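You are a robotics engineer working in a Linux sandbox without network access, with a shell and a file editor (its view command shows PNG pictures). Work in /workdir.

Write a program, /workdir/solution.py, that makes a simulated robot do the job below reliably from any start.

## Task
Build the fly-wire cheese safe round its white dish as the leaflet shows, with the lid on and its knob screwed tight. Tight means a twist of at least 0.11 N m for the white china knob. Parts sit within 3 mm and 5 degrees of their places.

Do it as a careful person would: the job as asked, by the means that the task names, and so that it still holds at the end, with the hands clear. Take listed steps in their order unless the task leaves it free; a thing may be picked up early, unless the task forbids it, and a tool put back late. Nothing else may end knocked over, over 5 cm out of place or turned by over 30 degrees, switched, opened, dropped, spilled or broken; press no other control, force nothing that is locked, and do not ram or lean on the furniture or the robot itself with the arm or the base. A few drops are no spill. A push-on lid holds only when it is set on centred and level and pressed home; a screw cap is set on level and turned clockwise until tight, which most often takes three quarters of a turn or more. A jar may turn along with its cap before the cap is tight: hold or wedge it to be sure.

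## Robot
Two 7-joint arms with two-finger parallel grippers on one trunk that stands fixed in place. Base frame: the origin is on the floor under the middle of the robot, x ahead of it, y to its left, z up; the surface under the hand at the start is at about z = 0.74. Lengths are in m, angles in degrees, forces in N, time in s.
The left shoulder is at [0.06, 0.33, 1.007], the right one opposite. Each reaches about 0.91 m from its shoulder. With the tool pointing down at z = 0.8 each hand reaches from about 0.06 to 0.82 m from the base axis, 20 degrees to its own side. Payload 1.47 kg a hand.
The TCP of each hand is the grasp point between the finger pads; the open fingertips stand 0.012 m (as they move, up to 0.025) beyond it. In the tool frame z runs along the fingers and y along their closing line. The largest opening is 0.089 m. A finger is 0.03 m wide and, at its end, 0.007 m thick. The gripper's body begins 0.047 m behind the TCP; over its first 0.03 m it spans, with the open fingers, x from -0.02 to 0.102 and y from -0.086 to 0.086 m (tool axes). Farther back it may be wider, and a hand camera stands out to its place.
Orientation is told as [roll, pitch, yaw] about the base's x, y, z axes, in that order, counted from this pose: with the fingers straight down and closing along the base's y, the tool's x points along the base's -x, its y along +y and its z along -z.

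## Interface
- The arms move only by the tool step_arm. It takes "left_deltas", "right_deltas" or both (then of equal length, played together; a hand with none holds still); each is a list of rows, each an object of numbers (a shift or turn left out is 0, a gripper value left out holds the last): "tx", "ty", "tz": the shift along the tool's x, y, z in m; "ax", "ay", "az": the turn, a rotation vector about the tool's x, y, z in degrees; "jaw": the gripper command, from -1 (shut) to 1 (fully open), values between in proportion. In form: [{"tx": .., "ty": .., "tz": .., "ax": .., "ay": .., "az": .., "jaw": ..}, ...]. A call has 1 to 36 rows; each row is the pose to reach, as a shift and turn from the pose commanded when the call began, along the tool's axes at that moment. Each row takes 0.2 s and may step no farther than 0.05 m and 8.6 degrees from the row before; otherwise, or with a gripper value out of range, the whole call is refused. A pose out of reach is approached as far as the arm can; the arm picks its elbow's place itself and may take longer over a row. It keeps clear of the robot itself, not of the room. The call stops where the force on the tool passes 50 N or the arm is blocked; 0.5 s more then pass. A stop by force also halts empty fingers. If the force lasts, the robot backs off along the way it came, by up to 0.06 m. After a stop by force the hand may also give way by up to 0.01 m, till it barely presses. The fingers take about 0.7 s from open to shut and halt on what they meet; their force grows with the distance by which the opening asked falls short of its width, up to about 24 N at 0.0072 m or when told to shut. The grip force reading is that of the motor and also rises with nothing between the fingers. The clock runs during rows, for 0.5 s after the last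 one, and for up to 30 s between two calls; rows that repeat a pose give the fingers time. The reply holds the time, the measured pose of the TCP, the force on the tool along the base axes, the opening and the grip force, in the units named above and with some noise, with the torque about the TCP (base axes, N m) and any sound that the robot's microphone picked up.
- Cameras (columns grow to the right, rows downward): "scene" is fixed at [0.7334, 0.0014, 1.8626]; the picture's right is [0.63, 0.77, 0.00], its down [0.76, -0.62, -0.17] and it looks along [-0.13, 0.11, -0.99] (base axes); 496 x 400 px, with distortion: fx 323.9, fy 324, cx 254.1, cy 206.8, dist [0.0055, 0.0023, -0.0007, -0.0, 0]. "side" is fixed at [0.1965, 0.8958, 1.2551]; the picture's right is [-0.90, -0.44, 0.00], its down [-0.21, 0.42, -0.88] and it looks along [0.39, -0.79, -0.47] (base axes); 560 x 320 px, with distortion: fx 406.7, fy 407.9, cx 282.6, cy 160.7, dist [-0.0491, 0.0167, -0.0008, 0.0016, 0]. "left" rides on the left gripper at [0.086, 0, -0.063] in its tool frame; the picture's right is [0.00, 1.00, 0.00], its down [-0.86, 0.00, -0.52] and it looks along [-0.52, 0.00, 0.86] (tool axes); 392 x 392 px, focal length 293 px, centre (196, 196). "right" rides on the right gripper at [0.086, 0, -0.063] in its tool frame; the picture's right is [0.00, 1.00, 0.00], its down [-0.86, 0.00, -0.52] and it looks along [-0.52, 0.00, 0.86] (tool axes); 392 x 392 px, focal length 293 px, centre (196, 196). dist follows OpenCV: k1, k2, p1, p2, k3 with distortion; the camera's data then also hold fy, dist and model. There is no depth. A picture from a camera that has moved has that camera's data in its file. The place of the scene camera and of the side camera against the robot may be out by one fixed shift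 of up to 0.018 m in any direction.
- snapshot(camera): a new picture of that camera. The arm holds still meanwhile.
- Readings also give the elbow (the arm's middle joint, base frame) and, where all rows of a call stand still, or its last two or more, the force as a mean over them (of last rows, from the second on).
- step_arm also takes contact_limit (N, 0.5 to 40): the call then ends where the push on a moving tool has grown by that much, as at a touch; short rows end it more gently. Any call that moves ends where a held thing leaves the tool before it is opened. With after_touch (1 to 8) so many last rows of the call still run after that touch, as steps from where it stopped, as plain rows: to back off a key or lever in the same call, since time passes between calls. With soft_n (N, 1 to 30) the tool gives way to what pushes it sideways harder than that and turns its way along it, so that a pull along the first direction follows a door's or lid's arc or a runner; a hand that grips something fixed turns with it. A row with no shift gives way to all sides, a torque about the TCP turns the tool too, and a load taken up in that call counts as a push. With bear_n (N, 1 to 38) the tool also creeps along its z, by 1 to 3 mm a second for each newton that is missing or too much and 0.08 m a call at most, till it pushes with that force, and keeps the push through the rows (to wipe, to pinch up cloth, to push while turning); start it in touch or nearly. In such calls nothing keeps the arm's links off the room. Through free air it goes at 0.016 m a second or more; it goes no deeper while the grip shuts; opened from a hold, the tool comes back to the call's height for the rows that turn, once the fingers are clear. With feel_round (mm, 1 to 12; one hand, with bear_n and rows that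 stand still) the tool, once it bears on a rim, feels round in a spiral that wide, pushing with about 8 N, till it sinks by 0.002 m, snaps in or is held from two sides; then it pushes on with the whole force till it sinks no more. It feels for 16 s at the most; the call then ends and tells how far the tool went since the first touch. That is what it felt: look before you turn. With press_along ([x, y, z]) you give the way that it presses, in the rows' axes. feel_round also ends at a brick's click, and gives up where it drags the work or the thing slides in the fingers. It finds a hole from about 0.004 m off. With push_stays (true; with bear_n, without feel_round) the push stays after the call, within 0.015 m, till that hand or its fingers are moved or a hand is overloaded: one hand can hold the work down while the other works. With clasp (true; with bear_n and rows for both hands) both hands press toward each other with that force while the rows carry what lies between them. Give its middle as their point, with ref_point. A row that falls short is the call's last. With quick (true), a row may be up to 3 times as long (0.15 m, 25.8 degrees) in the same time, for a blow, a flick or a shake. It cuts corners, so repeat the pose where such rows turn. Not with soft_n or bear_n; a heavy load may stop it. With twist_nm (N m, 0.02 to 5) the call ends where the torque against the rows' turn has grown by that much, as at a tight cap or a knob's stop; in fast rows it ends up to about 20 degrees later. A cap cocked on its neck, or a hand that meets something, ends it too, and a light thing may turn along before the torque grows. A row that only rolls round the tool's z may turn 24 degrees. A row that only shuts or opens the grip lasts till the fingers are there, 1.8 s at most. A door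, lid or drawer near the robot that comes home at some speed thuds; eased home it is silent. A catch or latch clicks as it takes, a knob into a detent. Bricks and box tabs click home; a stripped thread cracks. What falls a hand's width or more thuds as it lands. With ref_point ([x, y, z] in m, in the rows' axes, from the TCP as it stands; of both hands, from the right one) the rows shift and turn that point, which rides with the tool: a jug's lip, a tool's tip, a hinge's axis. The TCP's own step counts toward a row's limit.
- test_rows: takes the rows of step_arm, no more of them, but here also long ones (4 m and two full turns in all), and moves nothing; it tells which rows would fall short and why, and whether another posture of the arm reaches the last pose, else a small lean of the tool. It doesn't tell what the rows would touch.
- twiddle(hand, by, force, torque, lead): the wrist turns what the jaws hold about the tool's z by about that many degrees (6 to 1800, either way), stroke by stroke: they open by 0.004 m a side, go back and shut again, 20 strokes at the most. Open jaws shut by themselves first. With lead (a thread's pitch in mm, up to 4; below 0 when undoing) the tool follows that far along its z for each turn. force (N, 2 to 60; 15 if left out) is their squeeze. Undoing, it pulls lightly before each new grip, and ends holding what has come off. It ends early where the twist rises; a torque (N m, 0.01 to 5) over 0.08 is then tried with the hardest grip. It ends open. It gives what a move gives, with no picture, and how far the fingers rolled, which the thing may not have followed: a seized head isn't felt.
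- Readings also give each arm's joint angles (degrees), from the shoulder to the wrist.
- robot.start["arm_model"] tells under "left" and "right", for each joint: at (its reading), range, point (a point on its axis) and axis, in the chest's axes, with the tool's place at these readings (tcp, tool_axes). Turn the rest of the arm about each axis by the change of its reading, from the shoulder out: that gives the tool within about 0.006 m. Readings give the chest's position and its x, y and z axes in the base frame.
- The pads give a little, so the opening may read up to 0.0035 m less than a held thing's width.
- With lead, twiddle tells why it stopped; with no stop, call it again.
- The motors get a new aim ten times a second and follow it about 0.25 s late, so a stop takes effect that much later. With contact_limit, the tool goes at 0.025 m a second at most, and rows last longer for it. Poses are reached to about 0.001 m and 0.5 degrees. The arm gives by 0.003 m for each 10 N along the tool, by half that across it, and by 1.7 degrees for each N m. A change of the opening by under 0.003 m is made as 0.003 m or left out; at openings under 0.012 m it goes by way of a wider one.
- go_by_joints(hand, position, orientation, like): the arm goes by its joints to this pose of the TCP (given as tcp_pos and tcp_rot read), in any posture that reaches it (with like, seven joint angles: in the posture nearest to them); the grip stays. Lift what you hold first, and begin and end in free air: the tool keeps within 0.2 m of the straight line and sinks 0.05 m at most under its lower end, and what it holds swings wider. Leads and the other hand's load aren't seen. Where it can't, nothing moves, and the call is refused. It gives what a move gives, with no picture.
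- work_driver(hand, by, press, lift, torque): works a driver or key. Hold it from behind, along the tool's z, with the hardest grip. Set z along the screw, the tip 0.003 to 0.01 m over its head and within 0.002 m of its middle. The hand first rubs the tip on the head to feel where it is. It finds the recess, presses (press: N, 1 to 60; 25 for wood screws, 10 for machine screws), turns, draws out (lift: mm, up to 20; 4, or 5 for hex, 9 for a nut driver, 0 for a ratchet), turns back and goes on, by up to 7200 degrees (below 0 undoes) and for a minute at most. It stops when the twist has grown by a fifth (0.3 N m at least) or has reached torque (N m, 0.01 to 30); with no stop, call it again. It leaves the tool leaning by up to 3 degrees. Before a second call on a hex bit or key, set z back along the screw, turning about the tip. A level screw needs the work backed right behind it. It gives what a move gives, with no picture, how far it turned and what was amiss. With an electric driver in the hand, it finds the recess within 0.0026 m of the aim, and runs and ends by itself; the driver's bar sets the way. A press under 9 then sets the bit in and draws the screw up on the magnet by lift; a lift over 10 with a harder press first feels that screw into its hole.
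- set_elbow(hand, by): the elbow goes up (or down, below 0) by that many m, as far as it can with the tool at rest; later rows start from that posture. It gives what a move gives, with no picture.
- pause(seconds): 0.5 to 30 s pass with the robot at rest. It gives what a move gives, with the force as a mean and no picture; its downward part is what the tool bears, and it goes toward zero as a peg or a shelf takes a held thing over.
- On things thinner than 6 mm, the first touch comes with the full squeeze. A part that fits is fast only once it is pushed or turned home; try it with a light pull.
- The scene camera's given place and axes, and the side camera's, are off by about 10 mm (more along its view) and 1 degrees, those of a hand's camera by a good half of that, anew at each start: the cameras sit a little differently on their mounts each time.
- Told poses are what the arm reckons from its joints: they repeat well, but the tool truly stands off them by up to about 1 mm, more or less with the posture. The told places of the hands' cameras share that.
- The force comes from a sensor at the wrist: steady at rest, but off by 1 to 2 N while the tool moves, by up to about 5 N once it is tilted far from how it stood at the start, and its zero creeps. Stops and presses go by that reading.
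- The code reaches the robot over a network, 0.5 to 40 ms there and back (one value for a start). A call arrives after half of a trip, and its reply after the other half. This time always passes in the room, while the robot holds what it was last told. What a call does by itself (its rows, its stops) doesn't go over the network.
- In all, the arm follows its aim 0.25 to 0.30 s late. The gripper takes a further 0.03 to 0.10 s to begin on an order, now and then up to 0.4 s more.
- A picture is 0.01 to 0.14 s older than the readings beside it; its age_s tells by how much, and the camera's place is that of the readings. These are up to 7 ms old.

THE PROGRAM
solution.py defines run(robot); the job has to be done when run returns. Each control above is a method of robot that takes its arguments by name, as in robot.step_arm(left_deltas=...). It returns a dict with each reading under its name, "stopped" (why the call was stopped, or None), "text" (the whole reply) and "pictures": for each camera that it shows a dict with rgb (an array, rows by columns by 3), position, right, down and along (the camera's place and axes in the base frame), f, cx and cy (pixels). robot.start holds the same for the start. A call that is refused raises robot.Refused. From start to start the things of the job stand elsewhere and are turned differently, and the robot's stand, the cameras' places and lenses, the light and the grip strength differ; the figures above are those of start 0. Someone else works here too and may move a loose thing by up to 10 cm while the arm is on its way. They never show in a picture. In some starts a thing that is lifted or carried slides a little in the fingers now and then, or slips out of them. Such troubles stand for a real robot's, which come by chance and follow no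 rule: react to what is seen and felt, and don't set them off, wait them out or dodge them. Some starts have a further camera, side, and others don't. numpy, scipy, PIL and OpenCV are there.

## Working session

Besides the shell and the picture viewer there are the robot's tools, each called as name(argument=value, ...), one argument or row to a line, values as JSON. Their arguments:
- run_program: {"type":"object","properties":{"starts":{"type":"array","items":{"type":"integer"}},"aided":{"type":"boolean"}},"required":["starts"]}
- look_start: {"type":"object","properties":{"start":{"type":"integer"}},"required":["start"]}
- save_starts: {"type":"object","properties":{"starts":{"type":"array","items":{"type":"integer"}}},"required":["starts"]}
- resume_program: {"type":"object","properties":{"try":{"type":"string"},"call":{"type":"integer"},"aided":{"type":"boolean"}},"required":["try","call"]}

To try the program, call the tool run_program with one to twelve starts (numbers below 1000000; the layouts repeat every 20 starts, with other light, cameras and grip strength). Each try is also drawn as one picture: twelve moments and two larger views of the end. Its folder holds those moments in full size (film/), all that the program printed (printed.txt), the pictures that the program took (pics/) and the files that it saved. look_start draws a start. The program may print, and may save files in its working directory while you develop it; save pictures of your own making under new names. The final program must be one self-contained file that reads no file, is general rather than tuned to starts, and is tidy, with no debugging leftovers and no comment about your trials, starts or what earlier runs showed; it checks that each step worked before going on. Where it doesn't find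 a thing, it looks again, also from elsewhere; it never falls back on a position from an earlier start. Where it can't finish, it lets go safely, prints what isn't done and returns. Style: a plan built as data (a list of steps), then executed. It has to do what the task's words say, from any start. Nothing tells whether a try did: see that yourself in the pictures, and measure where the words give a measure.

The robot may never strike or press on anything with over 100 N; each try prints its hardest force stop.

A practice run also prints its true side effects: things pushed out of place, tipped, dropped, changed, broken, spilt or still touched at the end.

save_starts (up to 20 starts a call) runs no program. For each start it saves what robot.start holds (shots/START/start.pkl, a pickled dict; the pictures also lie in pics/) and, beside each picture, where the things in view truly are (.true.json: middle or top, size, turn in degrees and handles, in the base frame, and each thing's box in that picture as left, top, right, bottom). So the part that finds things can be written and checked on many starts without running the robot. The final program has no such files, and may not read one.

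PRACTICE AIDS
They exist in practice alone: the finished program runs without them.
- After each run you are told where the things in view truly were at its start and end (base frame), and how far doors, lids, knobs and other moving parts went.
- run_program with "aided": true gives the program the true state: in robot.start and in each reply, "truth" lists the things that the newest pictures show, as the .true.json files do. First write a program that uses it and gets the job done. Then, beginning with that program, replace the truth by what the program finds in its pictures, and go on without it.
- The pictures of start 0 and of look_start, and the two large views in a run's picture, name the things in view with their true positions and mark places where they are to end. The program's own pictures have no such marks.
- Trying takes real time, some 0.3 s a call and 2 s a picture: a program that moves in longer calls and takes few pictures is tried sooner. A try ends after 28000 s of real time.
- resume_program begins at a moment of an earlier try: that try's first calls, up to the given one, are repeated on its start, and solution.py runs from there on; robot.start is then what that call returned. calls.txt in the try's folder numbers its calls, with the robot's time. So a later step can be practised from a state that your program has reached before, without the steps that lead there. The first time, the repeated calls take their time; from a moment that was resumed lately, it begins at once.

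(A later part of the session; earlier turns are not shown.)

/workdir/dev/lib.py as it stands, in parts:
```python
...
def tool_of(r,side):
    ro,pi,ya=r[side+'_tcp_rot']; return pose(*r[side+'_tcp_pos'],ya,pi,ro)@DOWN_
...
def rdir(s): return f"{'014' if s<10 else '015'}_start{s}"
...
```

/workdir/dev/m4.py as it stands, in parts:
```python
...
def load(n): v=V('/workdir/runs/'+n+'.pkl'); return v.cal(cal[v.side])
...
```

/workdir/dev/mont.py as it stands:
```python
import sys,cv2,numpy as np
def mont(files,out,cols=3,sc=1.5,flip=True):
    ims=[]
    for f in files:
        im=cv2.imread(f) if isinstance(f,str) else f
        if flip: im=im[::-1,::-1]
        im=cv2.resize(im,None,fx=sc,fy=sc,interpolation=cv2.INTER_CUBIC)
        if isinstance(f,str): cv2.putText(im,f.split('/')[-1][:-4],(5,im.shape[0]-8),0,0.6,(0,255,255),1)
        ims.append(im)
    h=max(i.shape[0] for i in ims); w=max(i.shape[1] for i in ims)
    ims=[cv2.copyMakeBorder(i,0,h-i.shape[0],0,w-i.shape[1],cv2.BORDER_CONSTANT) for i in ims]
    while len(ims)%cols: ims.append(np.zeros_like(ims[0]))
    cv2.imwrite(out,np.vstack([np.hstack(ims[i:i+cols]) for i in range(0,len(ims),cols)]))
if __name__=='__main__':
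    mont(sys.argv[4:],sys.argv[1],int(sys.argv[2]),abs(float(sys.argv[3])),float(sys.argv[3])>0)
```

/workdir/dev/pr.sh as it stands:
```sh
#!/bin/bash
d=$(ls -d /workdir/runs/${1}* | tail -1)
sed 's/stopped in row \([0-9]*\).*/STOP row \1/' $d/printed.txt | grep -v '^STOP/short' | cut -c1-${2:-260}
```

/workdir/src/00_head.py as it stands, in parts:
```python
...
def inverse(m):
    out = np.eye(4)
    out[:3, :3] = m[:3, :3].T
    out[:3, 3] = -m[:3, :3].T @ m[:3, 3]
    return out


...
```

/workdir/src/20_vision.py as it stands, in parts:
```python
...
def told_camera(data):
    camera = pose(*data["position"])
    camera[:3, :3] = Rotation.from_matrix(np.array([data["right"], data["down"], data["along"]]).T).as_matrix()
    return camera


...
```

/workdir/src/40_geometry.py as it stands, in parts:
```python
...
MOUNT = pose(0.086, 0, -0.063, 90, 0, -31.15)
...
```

```bash
cd /workdir; cat dev/expG.py; dev/pr.sh 013 200 | tail -42; cd dev; python3 - <<'EOF'
from lib import *
J=pickle.load(open('joint.pkl','rb')); A=[]
for (s,side),m in J.items():
    r=pickle.load(open(f'/workdir/runs/{rdir(s)}/{side}0.pkl','rb')); d=r['pictures'][side]; told=inverse(tool_of(r['last'],side))@told_camera(d)
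    A.append(np.r_[(inverse(MOUNT)@told)[:3,3],(inverse(MOUNT)@m)[:3,3],d['f']/1e3])
A=np.array(A)*1e3; print(A.mean(0),A.std(0),list(d))
EOF
```

```text
def run(robot):
    R=Arm(robot,'right'); c=R.p.copy(); z=c[2]; tot=0
    def turn(a,per,dz=0,**k):
        n=int(np.ceil(abs(a)/per)); y=torpy(R.R)[2]
        r=robot.step_arm(right_deltas=[{'az':a*(i+1)/n,'tz':dz*(i+1)/n} for i in range(n)],**k); R.take(r); R.sync(); return r
    R.say('start')
    turn(90,15,bear_n=3,twist_nm=0.1); R.say('first'); tot=90
    for s in range(12):
        R.grip(0.042); R.say('open'); q7=R.q[6]
        turn(-130-q7,22); R.go([c[0],c[1],0.9415-tot/360*0.001],rpy(0,0,torpy(R.R)[2])); R.grip(0); R.say('shut'); q7=R.q[6]
        r=turn(260,10,dz=0.0007,twist_nm=0.06); tot+=R.q[6]-q7; R.say(f'turn {tot:.0f}')
        if r['stopped']: break
    for i in range(40):
        r=robot.step_arm(right_deltas=[{'az':1.},{'az':2.},{'az':2.},{'az':2.}]); R.take(r); print(i,R.q[6],R.T,R.F,R.w,[l for l in r['text'].split('\n') if 'sound' in l or 'heard' in l or 'crack' in l])
        if abs(R.T[2])>0.9 or R.q[6]>168: break
    R.grip(0.06); R.sync(); R.by([0,0,0.05])
open t=440.6 p=[ 0.5002 -0.0548  0.9371] rot=[0.5, 0.1, 82.6] F=[-0.2  0.4 -0.1] T=[-0.07 -0.03  0.01] w=0.042 g=0.0
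shut t=445.4 p=[ 0.5011 -0.0555  0.9384] rot=[-0.1, 0.1, -17.6] F=[-0.7 -0.1  0.2] T=[-0.11 -0.04  0.  ] w=0.0316 g=27.0
turn 1627 t=452.8 p=[ 0.5008 -0.0549  0.9378] rot=[0.1, -0.2, 82.5] F=[-0.8  1.1  0.3] T=[-0.1  -0.23  0.01] w=0.0316 g=26.9
open t=453.9 p=[ 0.5006 -0.0551  0.9373] rot=[0.2, -0.2, 82.5] F=[-0.6  0.6 -0.1] T=[-0.09 -0.08  0.01] w=0.042 g=0.2
shut t=458.7 p=[ 0.5002 -0.055   0.9369] rot=[0.1, 0.0, -17.5] F=[-0.6  0.   0.3] T=[-0.1  -0.07  0.02] w=0.0316 g=26.9
turn 1883 t=465.2 p=[ 0.5006 -0.0548  0.9364] rot=[0.1, -0.1, 82.6] F=[-0.8 -0.1  0. ] T=[-0.09 -0.07  0.  ] w=0.0316 g=26.7
open t=466.4 p=[ 0.5006 -0.0548  0.9364] rot=[0.1, -0.1, 82.6] F=[-0.4  0.4  0. ] T=[-0.05 -0.05  0.01] w=0.042 g=0.1
shut t=471.2 p=[ 0.5004 -0.054   0.9361] rot=[0.3, -0.1, -17.5] F=[-0.8 -0.7  0.3] T=[-0.08 -0.07  0.02] w=0.0316 g=27.4
turn 2114 t=477.4 p=[ 0.5002 -0.0542  0.9356] rot=[0.1, -0.2, 108.1] F=[-0.2 -0.3 -0.2] T=[-0.09 -0.09 -0.11] w=0.0316 g=27.2 STOP row 25
0 106.6 [-0.07 -0.02  0.07] [-0.6  0.   0. ] 0.0316 []
1 108.4 [-0.05 -0.07  0.11] [-0.7  0.  -0.1] 0.0316 []
2 110.1 [-0.03 -0.07  0.12] [-0.9 -0.2  0.1] 0.0316 []
3 112.3 [-0.09 -0.04  0.12] [-0.6 -0.1 -0.2] 0.0316 []
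4 114.1 [-0.04 -0.07  0.17] [-0.6 -0.1  0.1] 0.0316 []
5 116.3 [-0.05 -0.08  0.18] [-0.5  0.   0. ] 0.0316 []
6 118.1 [-0.06 -0.05  0.2 ] [-0.4  0.   0. ] 0.0316 []
7 120.1 [-0.05 -0.07  0.2 ] [-0.5  0.  -0.1] 0.0316 []
8 122.2 [-0.08 -0.04  0.2 ] [-1.4 -1.9  0.4] 0.0316 []
9 123.8 [-0.06 -0.06  0.36] [-0.8 -0.8  0. ] 0.0316 []
10 125.3 [-0.08 -0.05  0.52] [-0.4 -0.1 -0.1] 0.0316 []
11 127.5 [-0.06 -0.06  0.56] [-0.1  0.3 -0.1] 0.0316 []
12 129.4 [-0.03 -0.06  0.57] [-0.2  0.1  0.1] 0.0316 []
13 131.4 [-0.04 -0.05  0.57] [ 0.   0.3 -0.1] 0.0316 []
14 133.4 [-0.06 -0.06  0.51] [-0.1  1.8 -0.1] 0.0316 []
15 135.4 [-0.07 -0.06  0.47] [-0.6  0.1  0.1] 0.0316 []
16 137.6 [-0.07 -0.07  0.44] [-0.1  0.5  0. ] 0.0316 []
17 139.3 [-0.09 -0.05  0.52] [-0.2  0.5  0.1] 0.0316 []
18 141.2 [-0.04 -0.09  0.51] [-0.1  0.4 -0.1] 0.0316 []
19 143.1 [-0.08 -0.05  0.51] [ 0.2  0.6 -0.1] 0.0316 []
20 145.4 [-0.08 -0.08  0.57] [0.1 0.6 0.2] 0.0316 []
21 147.1 [-0.05 -0.08  0.56] [0.1 1.7 0. ] 0.0316 []
22 149.0 [-0.08 -0.08  0.56] [-0.2  0.5  0. ] 0.0316 []
23 151.3 [-0.07 -0.07  0.52] [0.2 0.5 0.2] 0.0316 []
24 153.4 [-0.08 -0.08  0.48] [0.1 0.5 0.1] 0.0316 []
25 155.2 [-0.07 -0.11  0.45] [-0.2  0.3  0. ] 0.0316 []
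26 157.3 [-0.05 -0.07  0.43] [-0.4  0.3 -0.2] 0.0316 []
27 159.2 [-0.07 -0.1   0.5 ] [-0.3  0.4 -0.1] 0.0316 []
28 160.9 [-0.09 -0.1   0.51] [-0.2  0.5  0.1] 0.0316 []
29 163.1 [-0.1  -0.11  0.54] [0.3 0.2 0.1] 0.0316 []
30 164.9 [-0.08 -0.1   0.58] [ 0.3  0.3 -0.1] 0.0316 []
31 166.7 [-0.06 -0.1   0.57] [ 0.2  0.2 -0.2] 0.0316 []
32 169.3 [-0.09 -0.1   0.5 ] [0.5 0.1 0.2] 0.0316 []
[ -0.0472   0.018    0.7072  -0.0198  -0.3489  -1.4803 293.3   ] [1.0761 0.9512 2.1048 3.7006 3.539  6.7629 0.    ] ['position', 'right', 'down', 'along', 'f', 'cx', 'cy', 'age_s', 'rgb']
```

```bash
cd /workdir && cat dev/build.sh && cat src/00_head.py src/10_shapes.py src/20_vision.py
```

```text
#!/bin/bash
# usage: build.sh [experiment file]
cd /workdir; python3 - "$@" <<'PY'
import glob,sys,re
parts=[open(f).read().strip('\n') for f in sorted(glob.glob('src/*.py'))]+[open(f).read().strip('\n') for f in sys.argv[1:]]
open('solution.py','w').write('\n\n\n'.join(parts)+'\n')
PY
python3 -m py_compile solution.py && wc -l solution.py
"""Builds the fly-wire cheese safe: dish, four posts, four panels, top frame, lid and knob.

Things are found by their colours and then measured by fitting their edges to the pictures of the
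hand cameras. Grips and ways are chosen for reach and clearance. Lengths are in m, angles in degrees.
"""
from itertools import product

import cv2
import numpy as np
from scipy.spatial.transform import Rotation

TABLE = 0.74
UP = np.array([0.0, 0.0, 1.0])


class Trouble(Exception):
    """A step has not worked."""


# ---------------------------------------------------------------------------------------- poses

def pose(x=0.0, y=0.0, z=0.0, yaw=0.0, pitch=0.0, roll=0.0):
    """The 4 x 4 matrix of a shift and of turns about x, y and z."""
    (cy, cp, cr), (sy, sp, sr) = (f(np.radians([yaw, pitch, roll])) for f in (np.cos, np.sin))
    return np.array([[cy * cp, cy * sp * sr - sy * cr, cy * sp * cr + sy * sr, x],
                     [sy * cp, sy * sp * sr + cy * cr, sy * sp * cr - cy * sr, y],
                     [-sp, cp * sr, cp * cr, z],
                     [0.0, 0.0, 0.0, 1.0]])


def inverse(m):
    out = np.eye(4)
    out[:3, :3] = m[:3, :3].T
    out[:3, 3] = -m[:3, :3].T @ m[:3, 3]
    return out


def carry(m, points):
    return np.asarray(points) @ m[:3, :3].T + m[:3, 3]


def shifted(m, by):
    out = m.copy()
    out[:3, 3] += by
    return out


def unit(v):
    return v / np.maximum(np.linalg.norm(v, axis=-1, keepdims=True), 1e-12)


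def yaw_of(m):
    return np.degrees(np.arctan2(m[1, 0], m[0, 0]))


def lean_of(m):
    return np.degrees(np.arccos(np.clip(m[2, 2], -1, 1)))


def apart(a, b):
    """The distance and the angle between two poses."""
    cosine = (np.trace(a[:3, :3].T @ b[:3, :3]) - 1) / 2
    return np.linalg.norm(a[:3, 3] - b[:3, 3]), np.degrees(np.arccos(np.clip(cosine, -1, 1)))


def spread(low, high, step):
    return np.linspace(low, high, max(2, int(np.ceil(abs(high - low) / step)) + 1))


# --------------------------------------------------------------------------------------- shapes

def rectangle(hx, hy, x=0.0, y=0.0):
    return [(x + hx, y + hy), (x - hx, y + hy), (x - hx, y - hy), (x + hx, y - hy)]


def circle(radius, sides, x=0.0, y=0.0):
    radius /= np.cos(np.pi / sides)
    return [(x + radius * np.cos(a), y + radius * np.sin(a)) for a in np.arange(sides) * 2 * np.pi / sides]


class Shape:
    """What a camera sees of a thing (edges and round flanks) and the blocks that it fills."""

    def __init__(self, colour, spacing=0.004, rounding=0.0004):
        self.colour, self.spacing, self.rounding = colour, spacing, rounding
        self.edges = np.zeros((0, 4, 3))
        self.flanks = np.zeros((0, 4))
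        self.blocks = np.zeros((0, 2, 3))

    def edge(self, a, b, face, other):
        """An edge between two faces, each given as its normal times its width."""
        a, b = np.array(a, float), np.array(b, float)
        length = np.linalg.norm(b - a)
        count = max(1, int(round((length - 0.002) / self.spacing)))
        rows = [[a + (b - a) * (0.5 + ((i + 0.5) / count - 0.5) * (1 - 0.002 / length)), unit(b - a), face, other]
                for i in range(count)]
        self.edges = np.concatenate([self.edges, rows])
        return self

    def prism(self, outline, low, high, parts="top", brim=0.02):
        """Edges of an upright prism; a clockwise outline makes a hole."""
        corners = np.c_[outline, np.zeros(len(outline))]
        sides = np.roll(corners, -1, 0) - corners
        normals = unit(np.cross(sides, UP))
        for i, (corner, side, normal) in enumerate(zip(corners, sides, normals)):
            if "top" in parts:
                self.edge(corner + high * UP, corner + side + high * UP, brim * UP, normal * (high - low))
            if "foot" in parts:
                self.edge(corner + low * UP, corner + side + low * UP, -brim * UP, normal * (high - low))
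            if "sides" in parts and np.cross(sides[i - 1], side)[2] > 0:
                self.edge(corner + low * UP, corner + high * UP, normal * np.linalg.norm(side),
                          normals[i - 1] * np.linalg.norm(sides[i - 1]))
        return self

    def flank(self, profile):
        """A surface of revolution from (radius, height) points, foot first."""
        rows = []
        for (r0, z0), (r1, z1) in zip(profile, profile[1:]):
            count = max(1, int(np.hypot(r1 - r0, z1 - z0) / 0.0015))
            rows += [[r0 + (r1 - r0) * t, z0 + (z1 - z0) * t, *unit(np.array([z1 - z0, r0 - r1]))]
                     for t in (np.arange(count) + 0.5) / count]
        self.flanks = np.concatenate([self.flanks, rows])
        return self

    def block(self, hx, hy, low, high, x=0.0, y=0.0):
        self.blocks = np.concatenate([self.blocks, [[[x, y, (low + high) / 2], [hx, hy, (high - low) / 2]]]])
        return self

    def disc(self, radius, low, high):
        for angle in np.radians([20, 45, 70]):
            self.block(radius * np.cos(angle), radius * np.sin(angle), low, high)
        return self

    def corners(self, place):
        """The corners of each block."""
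        return carry(place, self.blocks[:, :1] + self.blocks[:, 1:] * np.array(list(product((-1, 1), repeat=3))))

    def outline(self, eye, focal):
        """Points and directions of the lines that show to an eye given in the shape's frame."""
        point, along, face, other = self.edges.transpose(1, 0, 2)
        view = unit(eye - point)
        slant = np.linalg.norm(np.cross(along, view), axis=1)
        scale = focal / np.linalg.norm(eye - point, axis=1) / np.maximum(slant, 0.05)
        widths = np.array([(face * view).sum(1), (other * view).sum(1)]) * scale
        shown = (widths > 2.5).any(0) & ~((widths > 0.5) & (widths < 2.5)).any(0) & (slant > 0.15)
        corner = unit(face) + unit(other)
        across = unit(np.cross(along, view))
        across *= np.sign((across * corner).sum(1, keepdims=True))
        bulge = np.where((widths > 0).all(0)[:, None], unit(corner), across)
        points, ways = [(point + self.rounding * (bulge - corner))[shown]], [along[shown]]
        radius, height, out, up = self.flanks.T
        cosine = (radius - up * (eye[2] - height) / np.maximum(out, 1e-6)) / max(np.hypot(*eye[:2]), 1e-6)
        for sign in (-1, 1):
            angle = np.arctan2(eye[1], eye[0]) + sign * np.arccos(np.clip(cosine, -1, 1))
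            point = np.c_[radius * np.cos(angle), radius * np.sin(angle), height]
            normal = np.c_[out * np.cos(angle), out * np.sin(angle), up]
            points.append(point[np.abs(cosine) < 1])
            ways.append(unit(np.cross(normal, eye - point))[np.abs(cosine) < 1])
        return np.concatenate(points), np.concatenate(ways)


BASE_TOP, RECESS_DEPTH, RECESS_RADIUS, PITCH = 0.022, 0.006, 0.0305, 0.072
POST_LENGTH, TENON, PEG = 0.105, 0.016, 0.01
PANEL_HALF, PANEL_HEIGHT = 0.0665, 0.104
FRAME_TOP, PLUG, PLATE_TOP, BOSS_TOP, STUD_TOP = 0.014, 0.007, 0.015, 0.027, 0.039
DISH_RADIUS, DISH_TOP, KNOB_RADIUS, KNOB_TOP = 0.047, 0.029, 0.016, 0.029
CORNERS = [(-PITCH, -PITCH), (PITCH, -PITCH), (PITCH, PITCH), (-PITCH, PITCH)]
POST_SLOTS = [pose(x, 0, 0.022) for x in (-0.081, -0.027, 0.027, 0.081)]
PANEL_SLOTS = [pose(0, y, 0.006) for y in (-0.069, -0.023, 0.023, 0.069)]


def make_shapes():
    base = Shape("oak").prism(rectangle(0.09, 0.09), 0, BASE_TOP).block(0.09, 0.09, 0, BASE_TOP)
    base.prism(circle(RECESS_RADIUS, 32)[::-1], BASE_TOP - RECESS_DEPTH, BASE_TOP)
    frame = Shape("oak").prism(rectangle(0.085, 0.085), 0, FRAME_TOP).prism(rectangle(0.06, 0.06)[::-1], 0, FRAME_TOP)
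    for x, y in CORNERS:
        base.spacing = 0.002
        base.prism(rectangle(0.0062, 0.0062, x, y)[::-1], 0, BASE_TOP)
        frame.prism(circle(0.0038, 8, x, y)[::-1], 0, FRAME_TOP)
    for side in (-0.0725, 0.0725):
        frame.block(0.085, 0.0125, 0, FRAME_TOP, y=side).block(0.0125, 0.085, 0, FRAME_TOP, x=side)

    half, groove, floor = 0.01, 0.0036, 0.005
    section = [(-half, -half), (half, -half), (half, -groove), (floor, -groove), (floor, groove), (half, groove),
               (half, half), (groove, half), (groove, floor), (-groove, floor), (-groove, half), (-half, half)]
    post = Shape("oak", 0.0015, 0.0002).prism(section, 0, POST_LENGTH, "top foot")
    post.spacing = 0.006
    post.prism(section, 0, POST_LENGTH, "sides").block(half, half, 0, POST_LENGTH)
    post.flank([(0.0035, POST_LENGTH + 0.001), (0.0035, POST_LENGTH + 0.007), (0.002, POST_LENGTH + PEG)])
    post.block(0.003, 0.003, POST_LENGTH, POST_LENGTH + PEG).block(0.0058, 0.0058, -TENON, 0)

    bar, thick = 0.014, 0.003
    panel = Shape("green", 0.004, 0.0008).prism(rectangle(PANEL_HALF, thick), 0, PANEL_HEIGHT, "top foot sides", 2 * thick)
    for sign in (-1, 1):
        x, z = sign * (PANEL_HALF - bar), PANEL_HEIGHT / 2 + sign * (PANEL_HEIGHT / 2 - bar)
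        panel.block(bar / 2, thick, 0, PANEL_HEIGHT, x=x + sign * bar / 2)
        panel.block(PANEL_HALF, thick, *sorted([z, z + sign * bar]))
        panel.spacing = 0.001
        panel.edge((sign * PANEL_HALF, -thick, PANEL_HEIGHT), (sign * PANEL_HALF, thick, PANEL_HEIGHT),
                   0.1 * UP, (sign * 0.1, 0, 0))

    lid = Shape("green", 0.004, 0.0015).prism(rectangle(0.075, 0.075), PLUG, PLATE_TOP, "top foot")
    lid.flank([(0.012, PLATE_TOP + 0.001), (0.012, BOSS_TOP - 0.001)])
    lid.flank([(0.003, BOSS_TOP + 0.001), (0.003, STUD_TOP - 0.002)])
    lid.block(0.075, 0.075, PLUG, PLATE_TOP).block(0.059, 0.059, 0, PLUG)
    lid.block(0.009, 0.009, PLATE_TOP, BOSS_TOP).block(0.002, 0.002, BOSS_TOP, STUD_TOP)

    dish = Shape("white").prism(circle(DISH_RADIUS, 48), 0.018, DISH_TOP, brim=0.003)
    dish.prism(circle(DISH_RADIUS - 0.003, 48)[::-1], 0.008, DISH_TOP, brim=0.003)
    dish.block(0.021, 0.021, 0, 0.008).disc(DISH_RADIUS - 0.001, 0.008, DISH_TOP - 0.001)

    knob = Shape("white", 0.002, 0.0008).prism(circle(KNOB_RADIUS, 32), 0.0145, 0.023, "foot")
    knob.flank([(0.011, 0.001), (0.011, 0.012)]).flank([(KNOB_RADIUS, 0.0155), (KNOB_RADIUS, 0.023)])
    knob.flank([(KNOB_RADIUS * np.cos(a) ** 0.6, 0.023 + 0.006 * np.sin(a) ** 0.9) for a in np.linspace(0, 1.5, 40)])
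    knob.block(0.008, 0.008, 0, 0.0145).disc(KNOB_RADIUS - 0.0005, 0.0145, 0.026)

    post_rack = Shape("brown", 0.005).prism(rectangle(0.1, 0.03), 0, 0.022).block(0.1, 0.03, 0, 0.022)
    panel_rack = Shape("brown", 0.005).prism(rectangle(0.08, 0.085), 0, 0.02).block(0.08, 0.085, 0, 0.02)
    leaflet = Shape("paper")
    for height in np.arange(0.01, 0.27, 0.02):
        leaflet.block(0.0075, 0.21, height - 0.01, height + 0.01, x=0.7 * height)
    return dict(base=base, frame=frame, post=post, panel=panel, lid=lid, dish=dish, knob=knob,
                post_rack=post_rack, panel_rack=panel_rack, leaflet=leaflet)


SHAPES = make_shapes()
WIDEST = 0.0887


def fingertip(opening):
    """How far the fingertips stand beyond the TCP."""
    return np.interp(opening, [0, 0.012, 0.025, 0.04, 0.06, 0.075, WIDEST],
                     [0.0245, 0.0253, 0.0253, 0.0242, 0.0213, 0.0174, 0.0123])


def finger_shape(opening):
    """The two fingers, in the tool's frame."""
    shape, tip, half = Shape("black", 0.0015, 0), fingertip(opening), opening / 2
    for sign in (-1, 1):
        inner, outer, inward = sign * half, sign * (half + 0.0069), (0, -sign * 0.03, 0)
        shape.edge((-0.014, inner, tip - 0.036), (-0.014, inner, tip - 0.005), inward, (-0.03, 0, 0))
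        shape.edge((-0.01, inner, tip - 0.002), (0.01, inner, tip - 0.002), inward, 0.03 * UP)
        shape.edge((0.0165, outer, tip - 0.016), (0.0165, outer, tip - 0.004), (0.03, 0, 0), (0, sign * 0.03, 0))
        shape.block(0.0168, 0.0042, tip - 0.046, tip + 0.002, y=sign * (half + 0.0034))
        shape.block(0.012, 0.004, tip - 0.05, tip - 0.004, y=sign * (half + 0.01))
        shape.block(0.02, 0.014, tip - 0.065, tip - 0.042, y=sign * (half + 0.016))
    return shape


# ------------------------------------------------------------------------------------- pictures

class Picture:
    """A picture with its camera. `tool` and `opening` are given for the camera of a hand."""

    def __init__(self, data, camera=None, tool=None, opening=None):
        self.rgb, self.tool, self.opening = np.asarray(data["rgb"]), tool, opening
        self.focal = np.array([data["f"], data.get("fy", data["f"])])
        self.centre = np.array([data["cx"], data["cy"]]) - 0.5
        self.lens = np.array(data.get("dist", np.zeros(5)), float)
        self.camera = told_camera(data) if camera is None else camera
        colours = cv2.cvtColor(self.rgb.astype(np.float32), cv2.COLOR_RGB2YCrCb) * np.float32([1, 2, 2])
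        self.colours = cv2.GaussianBlur(colours, (0, 0), 0.7)
        steps = np.linalg.norm(self.colours[1:] - self.colours[:-1], axis=2)
        self.grain = max(1.0, float(np.median(steps)))

    def pixels(self, seen):
        """Where points given in the camera's frame show."""
        x, y = np.moveaxis(seen[..., :2] / np.maximum(seen[..., 2:], 1e-3), -1, 0)
        if self.lens.any():
            k1, k2, p1, p2, _ = self.lens
            r2 = np.minimum(x * x + y * y, 1.5)
            grow = 1 + k1 * r2 + k2 * r2 * r2
            x, y = (x * grow + 2 * p1 * x * y + p2 * (r2 + 2 * x * x),
                    y * grow + 2 * p2 * x * y + p1 * (r2 + 2 * y * y))
        return np.stack([x, y], -1) * self.focal + self.centre

    def project(self, points):
        return self.pixels(carry(inverse(self.camera), points))

    def inside(self, pixels, border=2):
        return ((pixels > border) & (pixels < np.array(self.rgb.shape[1::-1]) - 1 - border)).all(-1)

    def fingers(self):
        """The fingers in this picture, as (shape, pose) pairs."""
        return [] if self.tool is None else [(finger_shape(self.opening), self.tool)]

    def steepness(self, pixels, normals, reach):
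        """How fast the colour changes across lines, at half pixels out to `reach` on both sides."""
        offsets = np.arange(-reach - 1, reach + 1.25, 0.5)
        line = pixels[:, None] + normals[:, None] * offsets[:, None]
        along = (normals[:, ::-1] * (-1, 1))[:, None]
        runs = sum(sample(self.colours, line + k * along, cv2.INTER_CUBIC) for k in (-1.2, 0, 1.2)) / 3
        return offsets[1:-1], np.linalg.norm(runs[:, 2:] - runs[:, :-2], axis=2) / self.grain


def told_camera(data):
    camera = pose(*data["position"])
    camera[:3, :3] = Rotation.from_matrix(np.array([data["right"], data["down"], data["along"]]).T).as_matrix()
    return camera


def sample(image, pixels, way=cv2.INTER_LINEAR):
    pixels = np.clip(pixels, -1e4, 1e4).astype(np.float32)
    return cv2.remap(image, pixels[..., 0], pixels[..., 1], way, borderMode=cv2.BORDER_REPLICATE)


def hidden(points, eye, things):
    """Which points lie behind the blocks of (shape, pose) pairs."""
    covered = np.zeros(len(points), bool)
    for shape, place in things:
        back = inverse(place)
        start = carry(back, points)
        way = carry(back, eye) - start
        way = np.where(np.abs(way) < 1e-9, 1e-9, way)[:, None]
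        middle, half = shape.blocks[:, 0] - start[:, None], shape.blocks[:, 1] - 0.0006
        a, b = (middle - half) / way, (middle + half) / way
        enter, leave = np.minimum(a, b).max(2), np.maximum(a, b).min(2)
        covered |= ((leave > np.maximum(enter, 0)) & (enter < 1)).any(1)
    return covered


class Fit:
    """Fits shapes to the edges in pictures.

    `layout(x)` gives a (picture, camera, shape, pose) row for each sight, and `doubt` tells how far
    each entry of x may be from zero. `cover` lists other (shape, pose) pairs that may hide something.
    """

    def __init__(self, layout, doubt, cover=(), search=True):
        self.layout, self.doubt, self.cover = layout, np.array(doubt, float), list(cover)
        self.x = np.zeros(len(self.doubt))
        self.support, self.count, self.shares = 0.0, 0, []
        self.error = self.doubt.copy()
        for width in (1.0, 0.35) if search else ():
            self.scan(width)
        for reach in (3.0, 2.0, 1.5, 1.5):
            self.refine(reach)

    def lines(self):
        """The lines in view: picture, pixels, normals and how far each entry of x moves them."""
        rows = self.layout(self.x)
        steps = [self.layout(self.x + step) for step in np.diag(self.doubt * 1e-3)]
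        for i, (picture, camera, shape, place) in enumerate(rows):
            points, ways = shape.outline(carry(inverse(place), camera[:3, 3]), picture.focal[0])
            things = [(s, p) for other, _, s, p in rows if other is picture] + self.cover + picture.fingers()
            if shape.rounding:
                shown = ~hidden(carry(place, points), camera[:3, 3], things)
                points, ways = points[shown], ways[shown]
            seen = inverse(camera) @ place
            shown = picture.inside(picture.pixels(carry(seen, points)), 3)
            points, ways = points[shown], ways[shown]
            pixels = picture.pixels(carry(seen, points))
            normals = unit(picture.pixels(carry(seen, points + 1e-4 * ways)) - pixels)[:, ::-1] * (-1, 1)
            moved = [picture.pixels(carry(inverse(step[i][1]) @ step[i][3], points)) for step in steps]
            yield picture, pixels, normals, np.array([((m - pixels) * normals).sum(1) for m in moved]).T * 1e3

    def scan(self, width):
        """Tries many values of x at once and keeps the one that lays most lines on edges."""
        lines = [line for line in self.lines() if len(line[1])]
        if not lines:
            return
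        slopes = np.concatenate([line[3] for line in lines]).astype(np.float32)
        reach = int(np.clip(2.5 * width * np.percentile(np.linalg.norm(slopes, axis=1), 90), 3, 60))
        steep = np.concatenate([p.steepness(pixels, normals, reach)[1] for p, pixels, normals, _ in lines])
        steep = np.pad(steep / (steep + 4), ((0, 0), (1, 1)), constant_values=0.2).astype(np.float32)
        pick = np.arange(0, len(steep), 1 + len(steep) // 400)
        random, now = np.random.default_rng(0), self.x / self.doubt
        best = np.zeros((1, len(now)))
        for size, blur in ((1.0, 0.05), (0.4, 0.03), (0.15, 0.015), (0.05, 0.005), (0.02, 0.002)):
            tries = random.normal(size=(4000, len(now))) * size * width + best[random.integers(len(best), size=4000)]
            tries = np.concatenate([best, tries]).astype(np.float32)
            soft = cv2.GaussianBlur(steep[pick], (0, 1), max(0.6, 2 * blur * reach), sigmaY=0.01)
            index = np.clip(np.rint(2 * (tries @ slopes[pick].T + reach) + 2), 0, steep.shape[1] - 1).astype(int)
            score = soft[np.arange(len(pick)), index].mean(1) - 0.002 * ((tries + now) ** 2).sum(1)
            best = tries[np.argsort(-score)[:25]]
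        self.x = self.x + best[0] * self.doubt

    def refine(self, reach):
        """Moves the lines onto the nearest edges, by robust least squares."""
        slopes, misses, found, owner = [], [], [], []
        for i, (picture, pixels, normals, slope) in enumerate(self.lines()):
            if len(pixels):
                offsets, steep = picture.steepness(pixels, normals, reach)
                left, middle, right = steep[:, :-2], steep[:, 1:-1], steep[:, 2:]
                worth = np.sqrt(middle) * np.exp(-(offsets[1:-1] / (reach + 0.5)) ** 2) * (middle >= right) * (middle > left)
                at = np.arange(len(pixels)), worth.argmax(1)
                a, b, c = left[at], middle[at], right[at]
                misses.append(offsets[1:-1][at[1]] + np.clip(0.25 * (a - c) / np.minimum(a - 2 * b + c, -1e-6), -0.5, 0.5))
                found.append(np.clip((b - 1.3) / 2, 0, 1) * (worth[at] > 0))
                slopes.append(slope)
                owner.append(np.full(len(pixels), i))
        if not slopes:
            return
        slopes, misses, found, owner = map(np.concatenate, (slopes, misses, found, owner))
        now, step = self.x / self.doubt, np.zeros(len(self.x))
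        for _ in range(6):
            weights = 2 * found / (1 + ((misses - slopes @ step) / (0.25 * reach)) ** 2)
            normal = slopes.T @ (weights[:, None] * slopes) + np.eye(len(step))
            step = np.linalg.solve(normal, slopes.T @ (weights * misses) - now)
        self.x = self.x + step * self.doubt
        self.error = np.sqrt(np.diag(np.linalg.inv(normal))) * self.doubt
        good = found * (np.abs(misses - slopes @ step) < 0.8)
        self.support, self.count = good.mean(), len(good)
        self.shares = [(good[owner == i].sum() / max(1, (owner == i).sum()), (owner == i).sum())
                       for i in range(len(self.layout(self.x)))]
```

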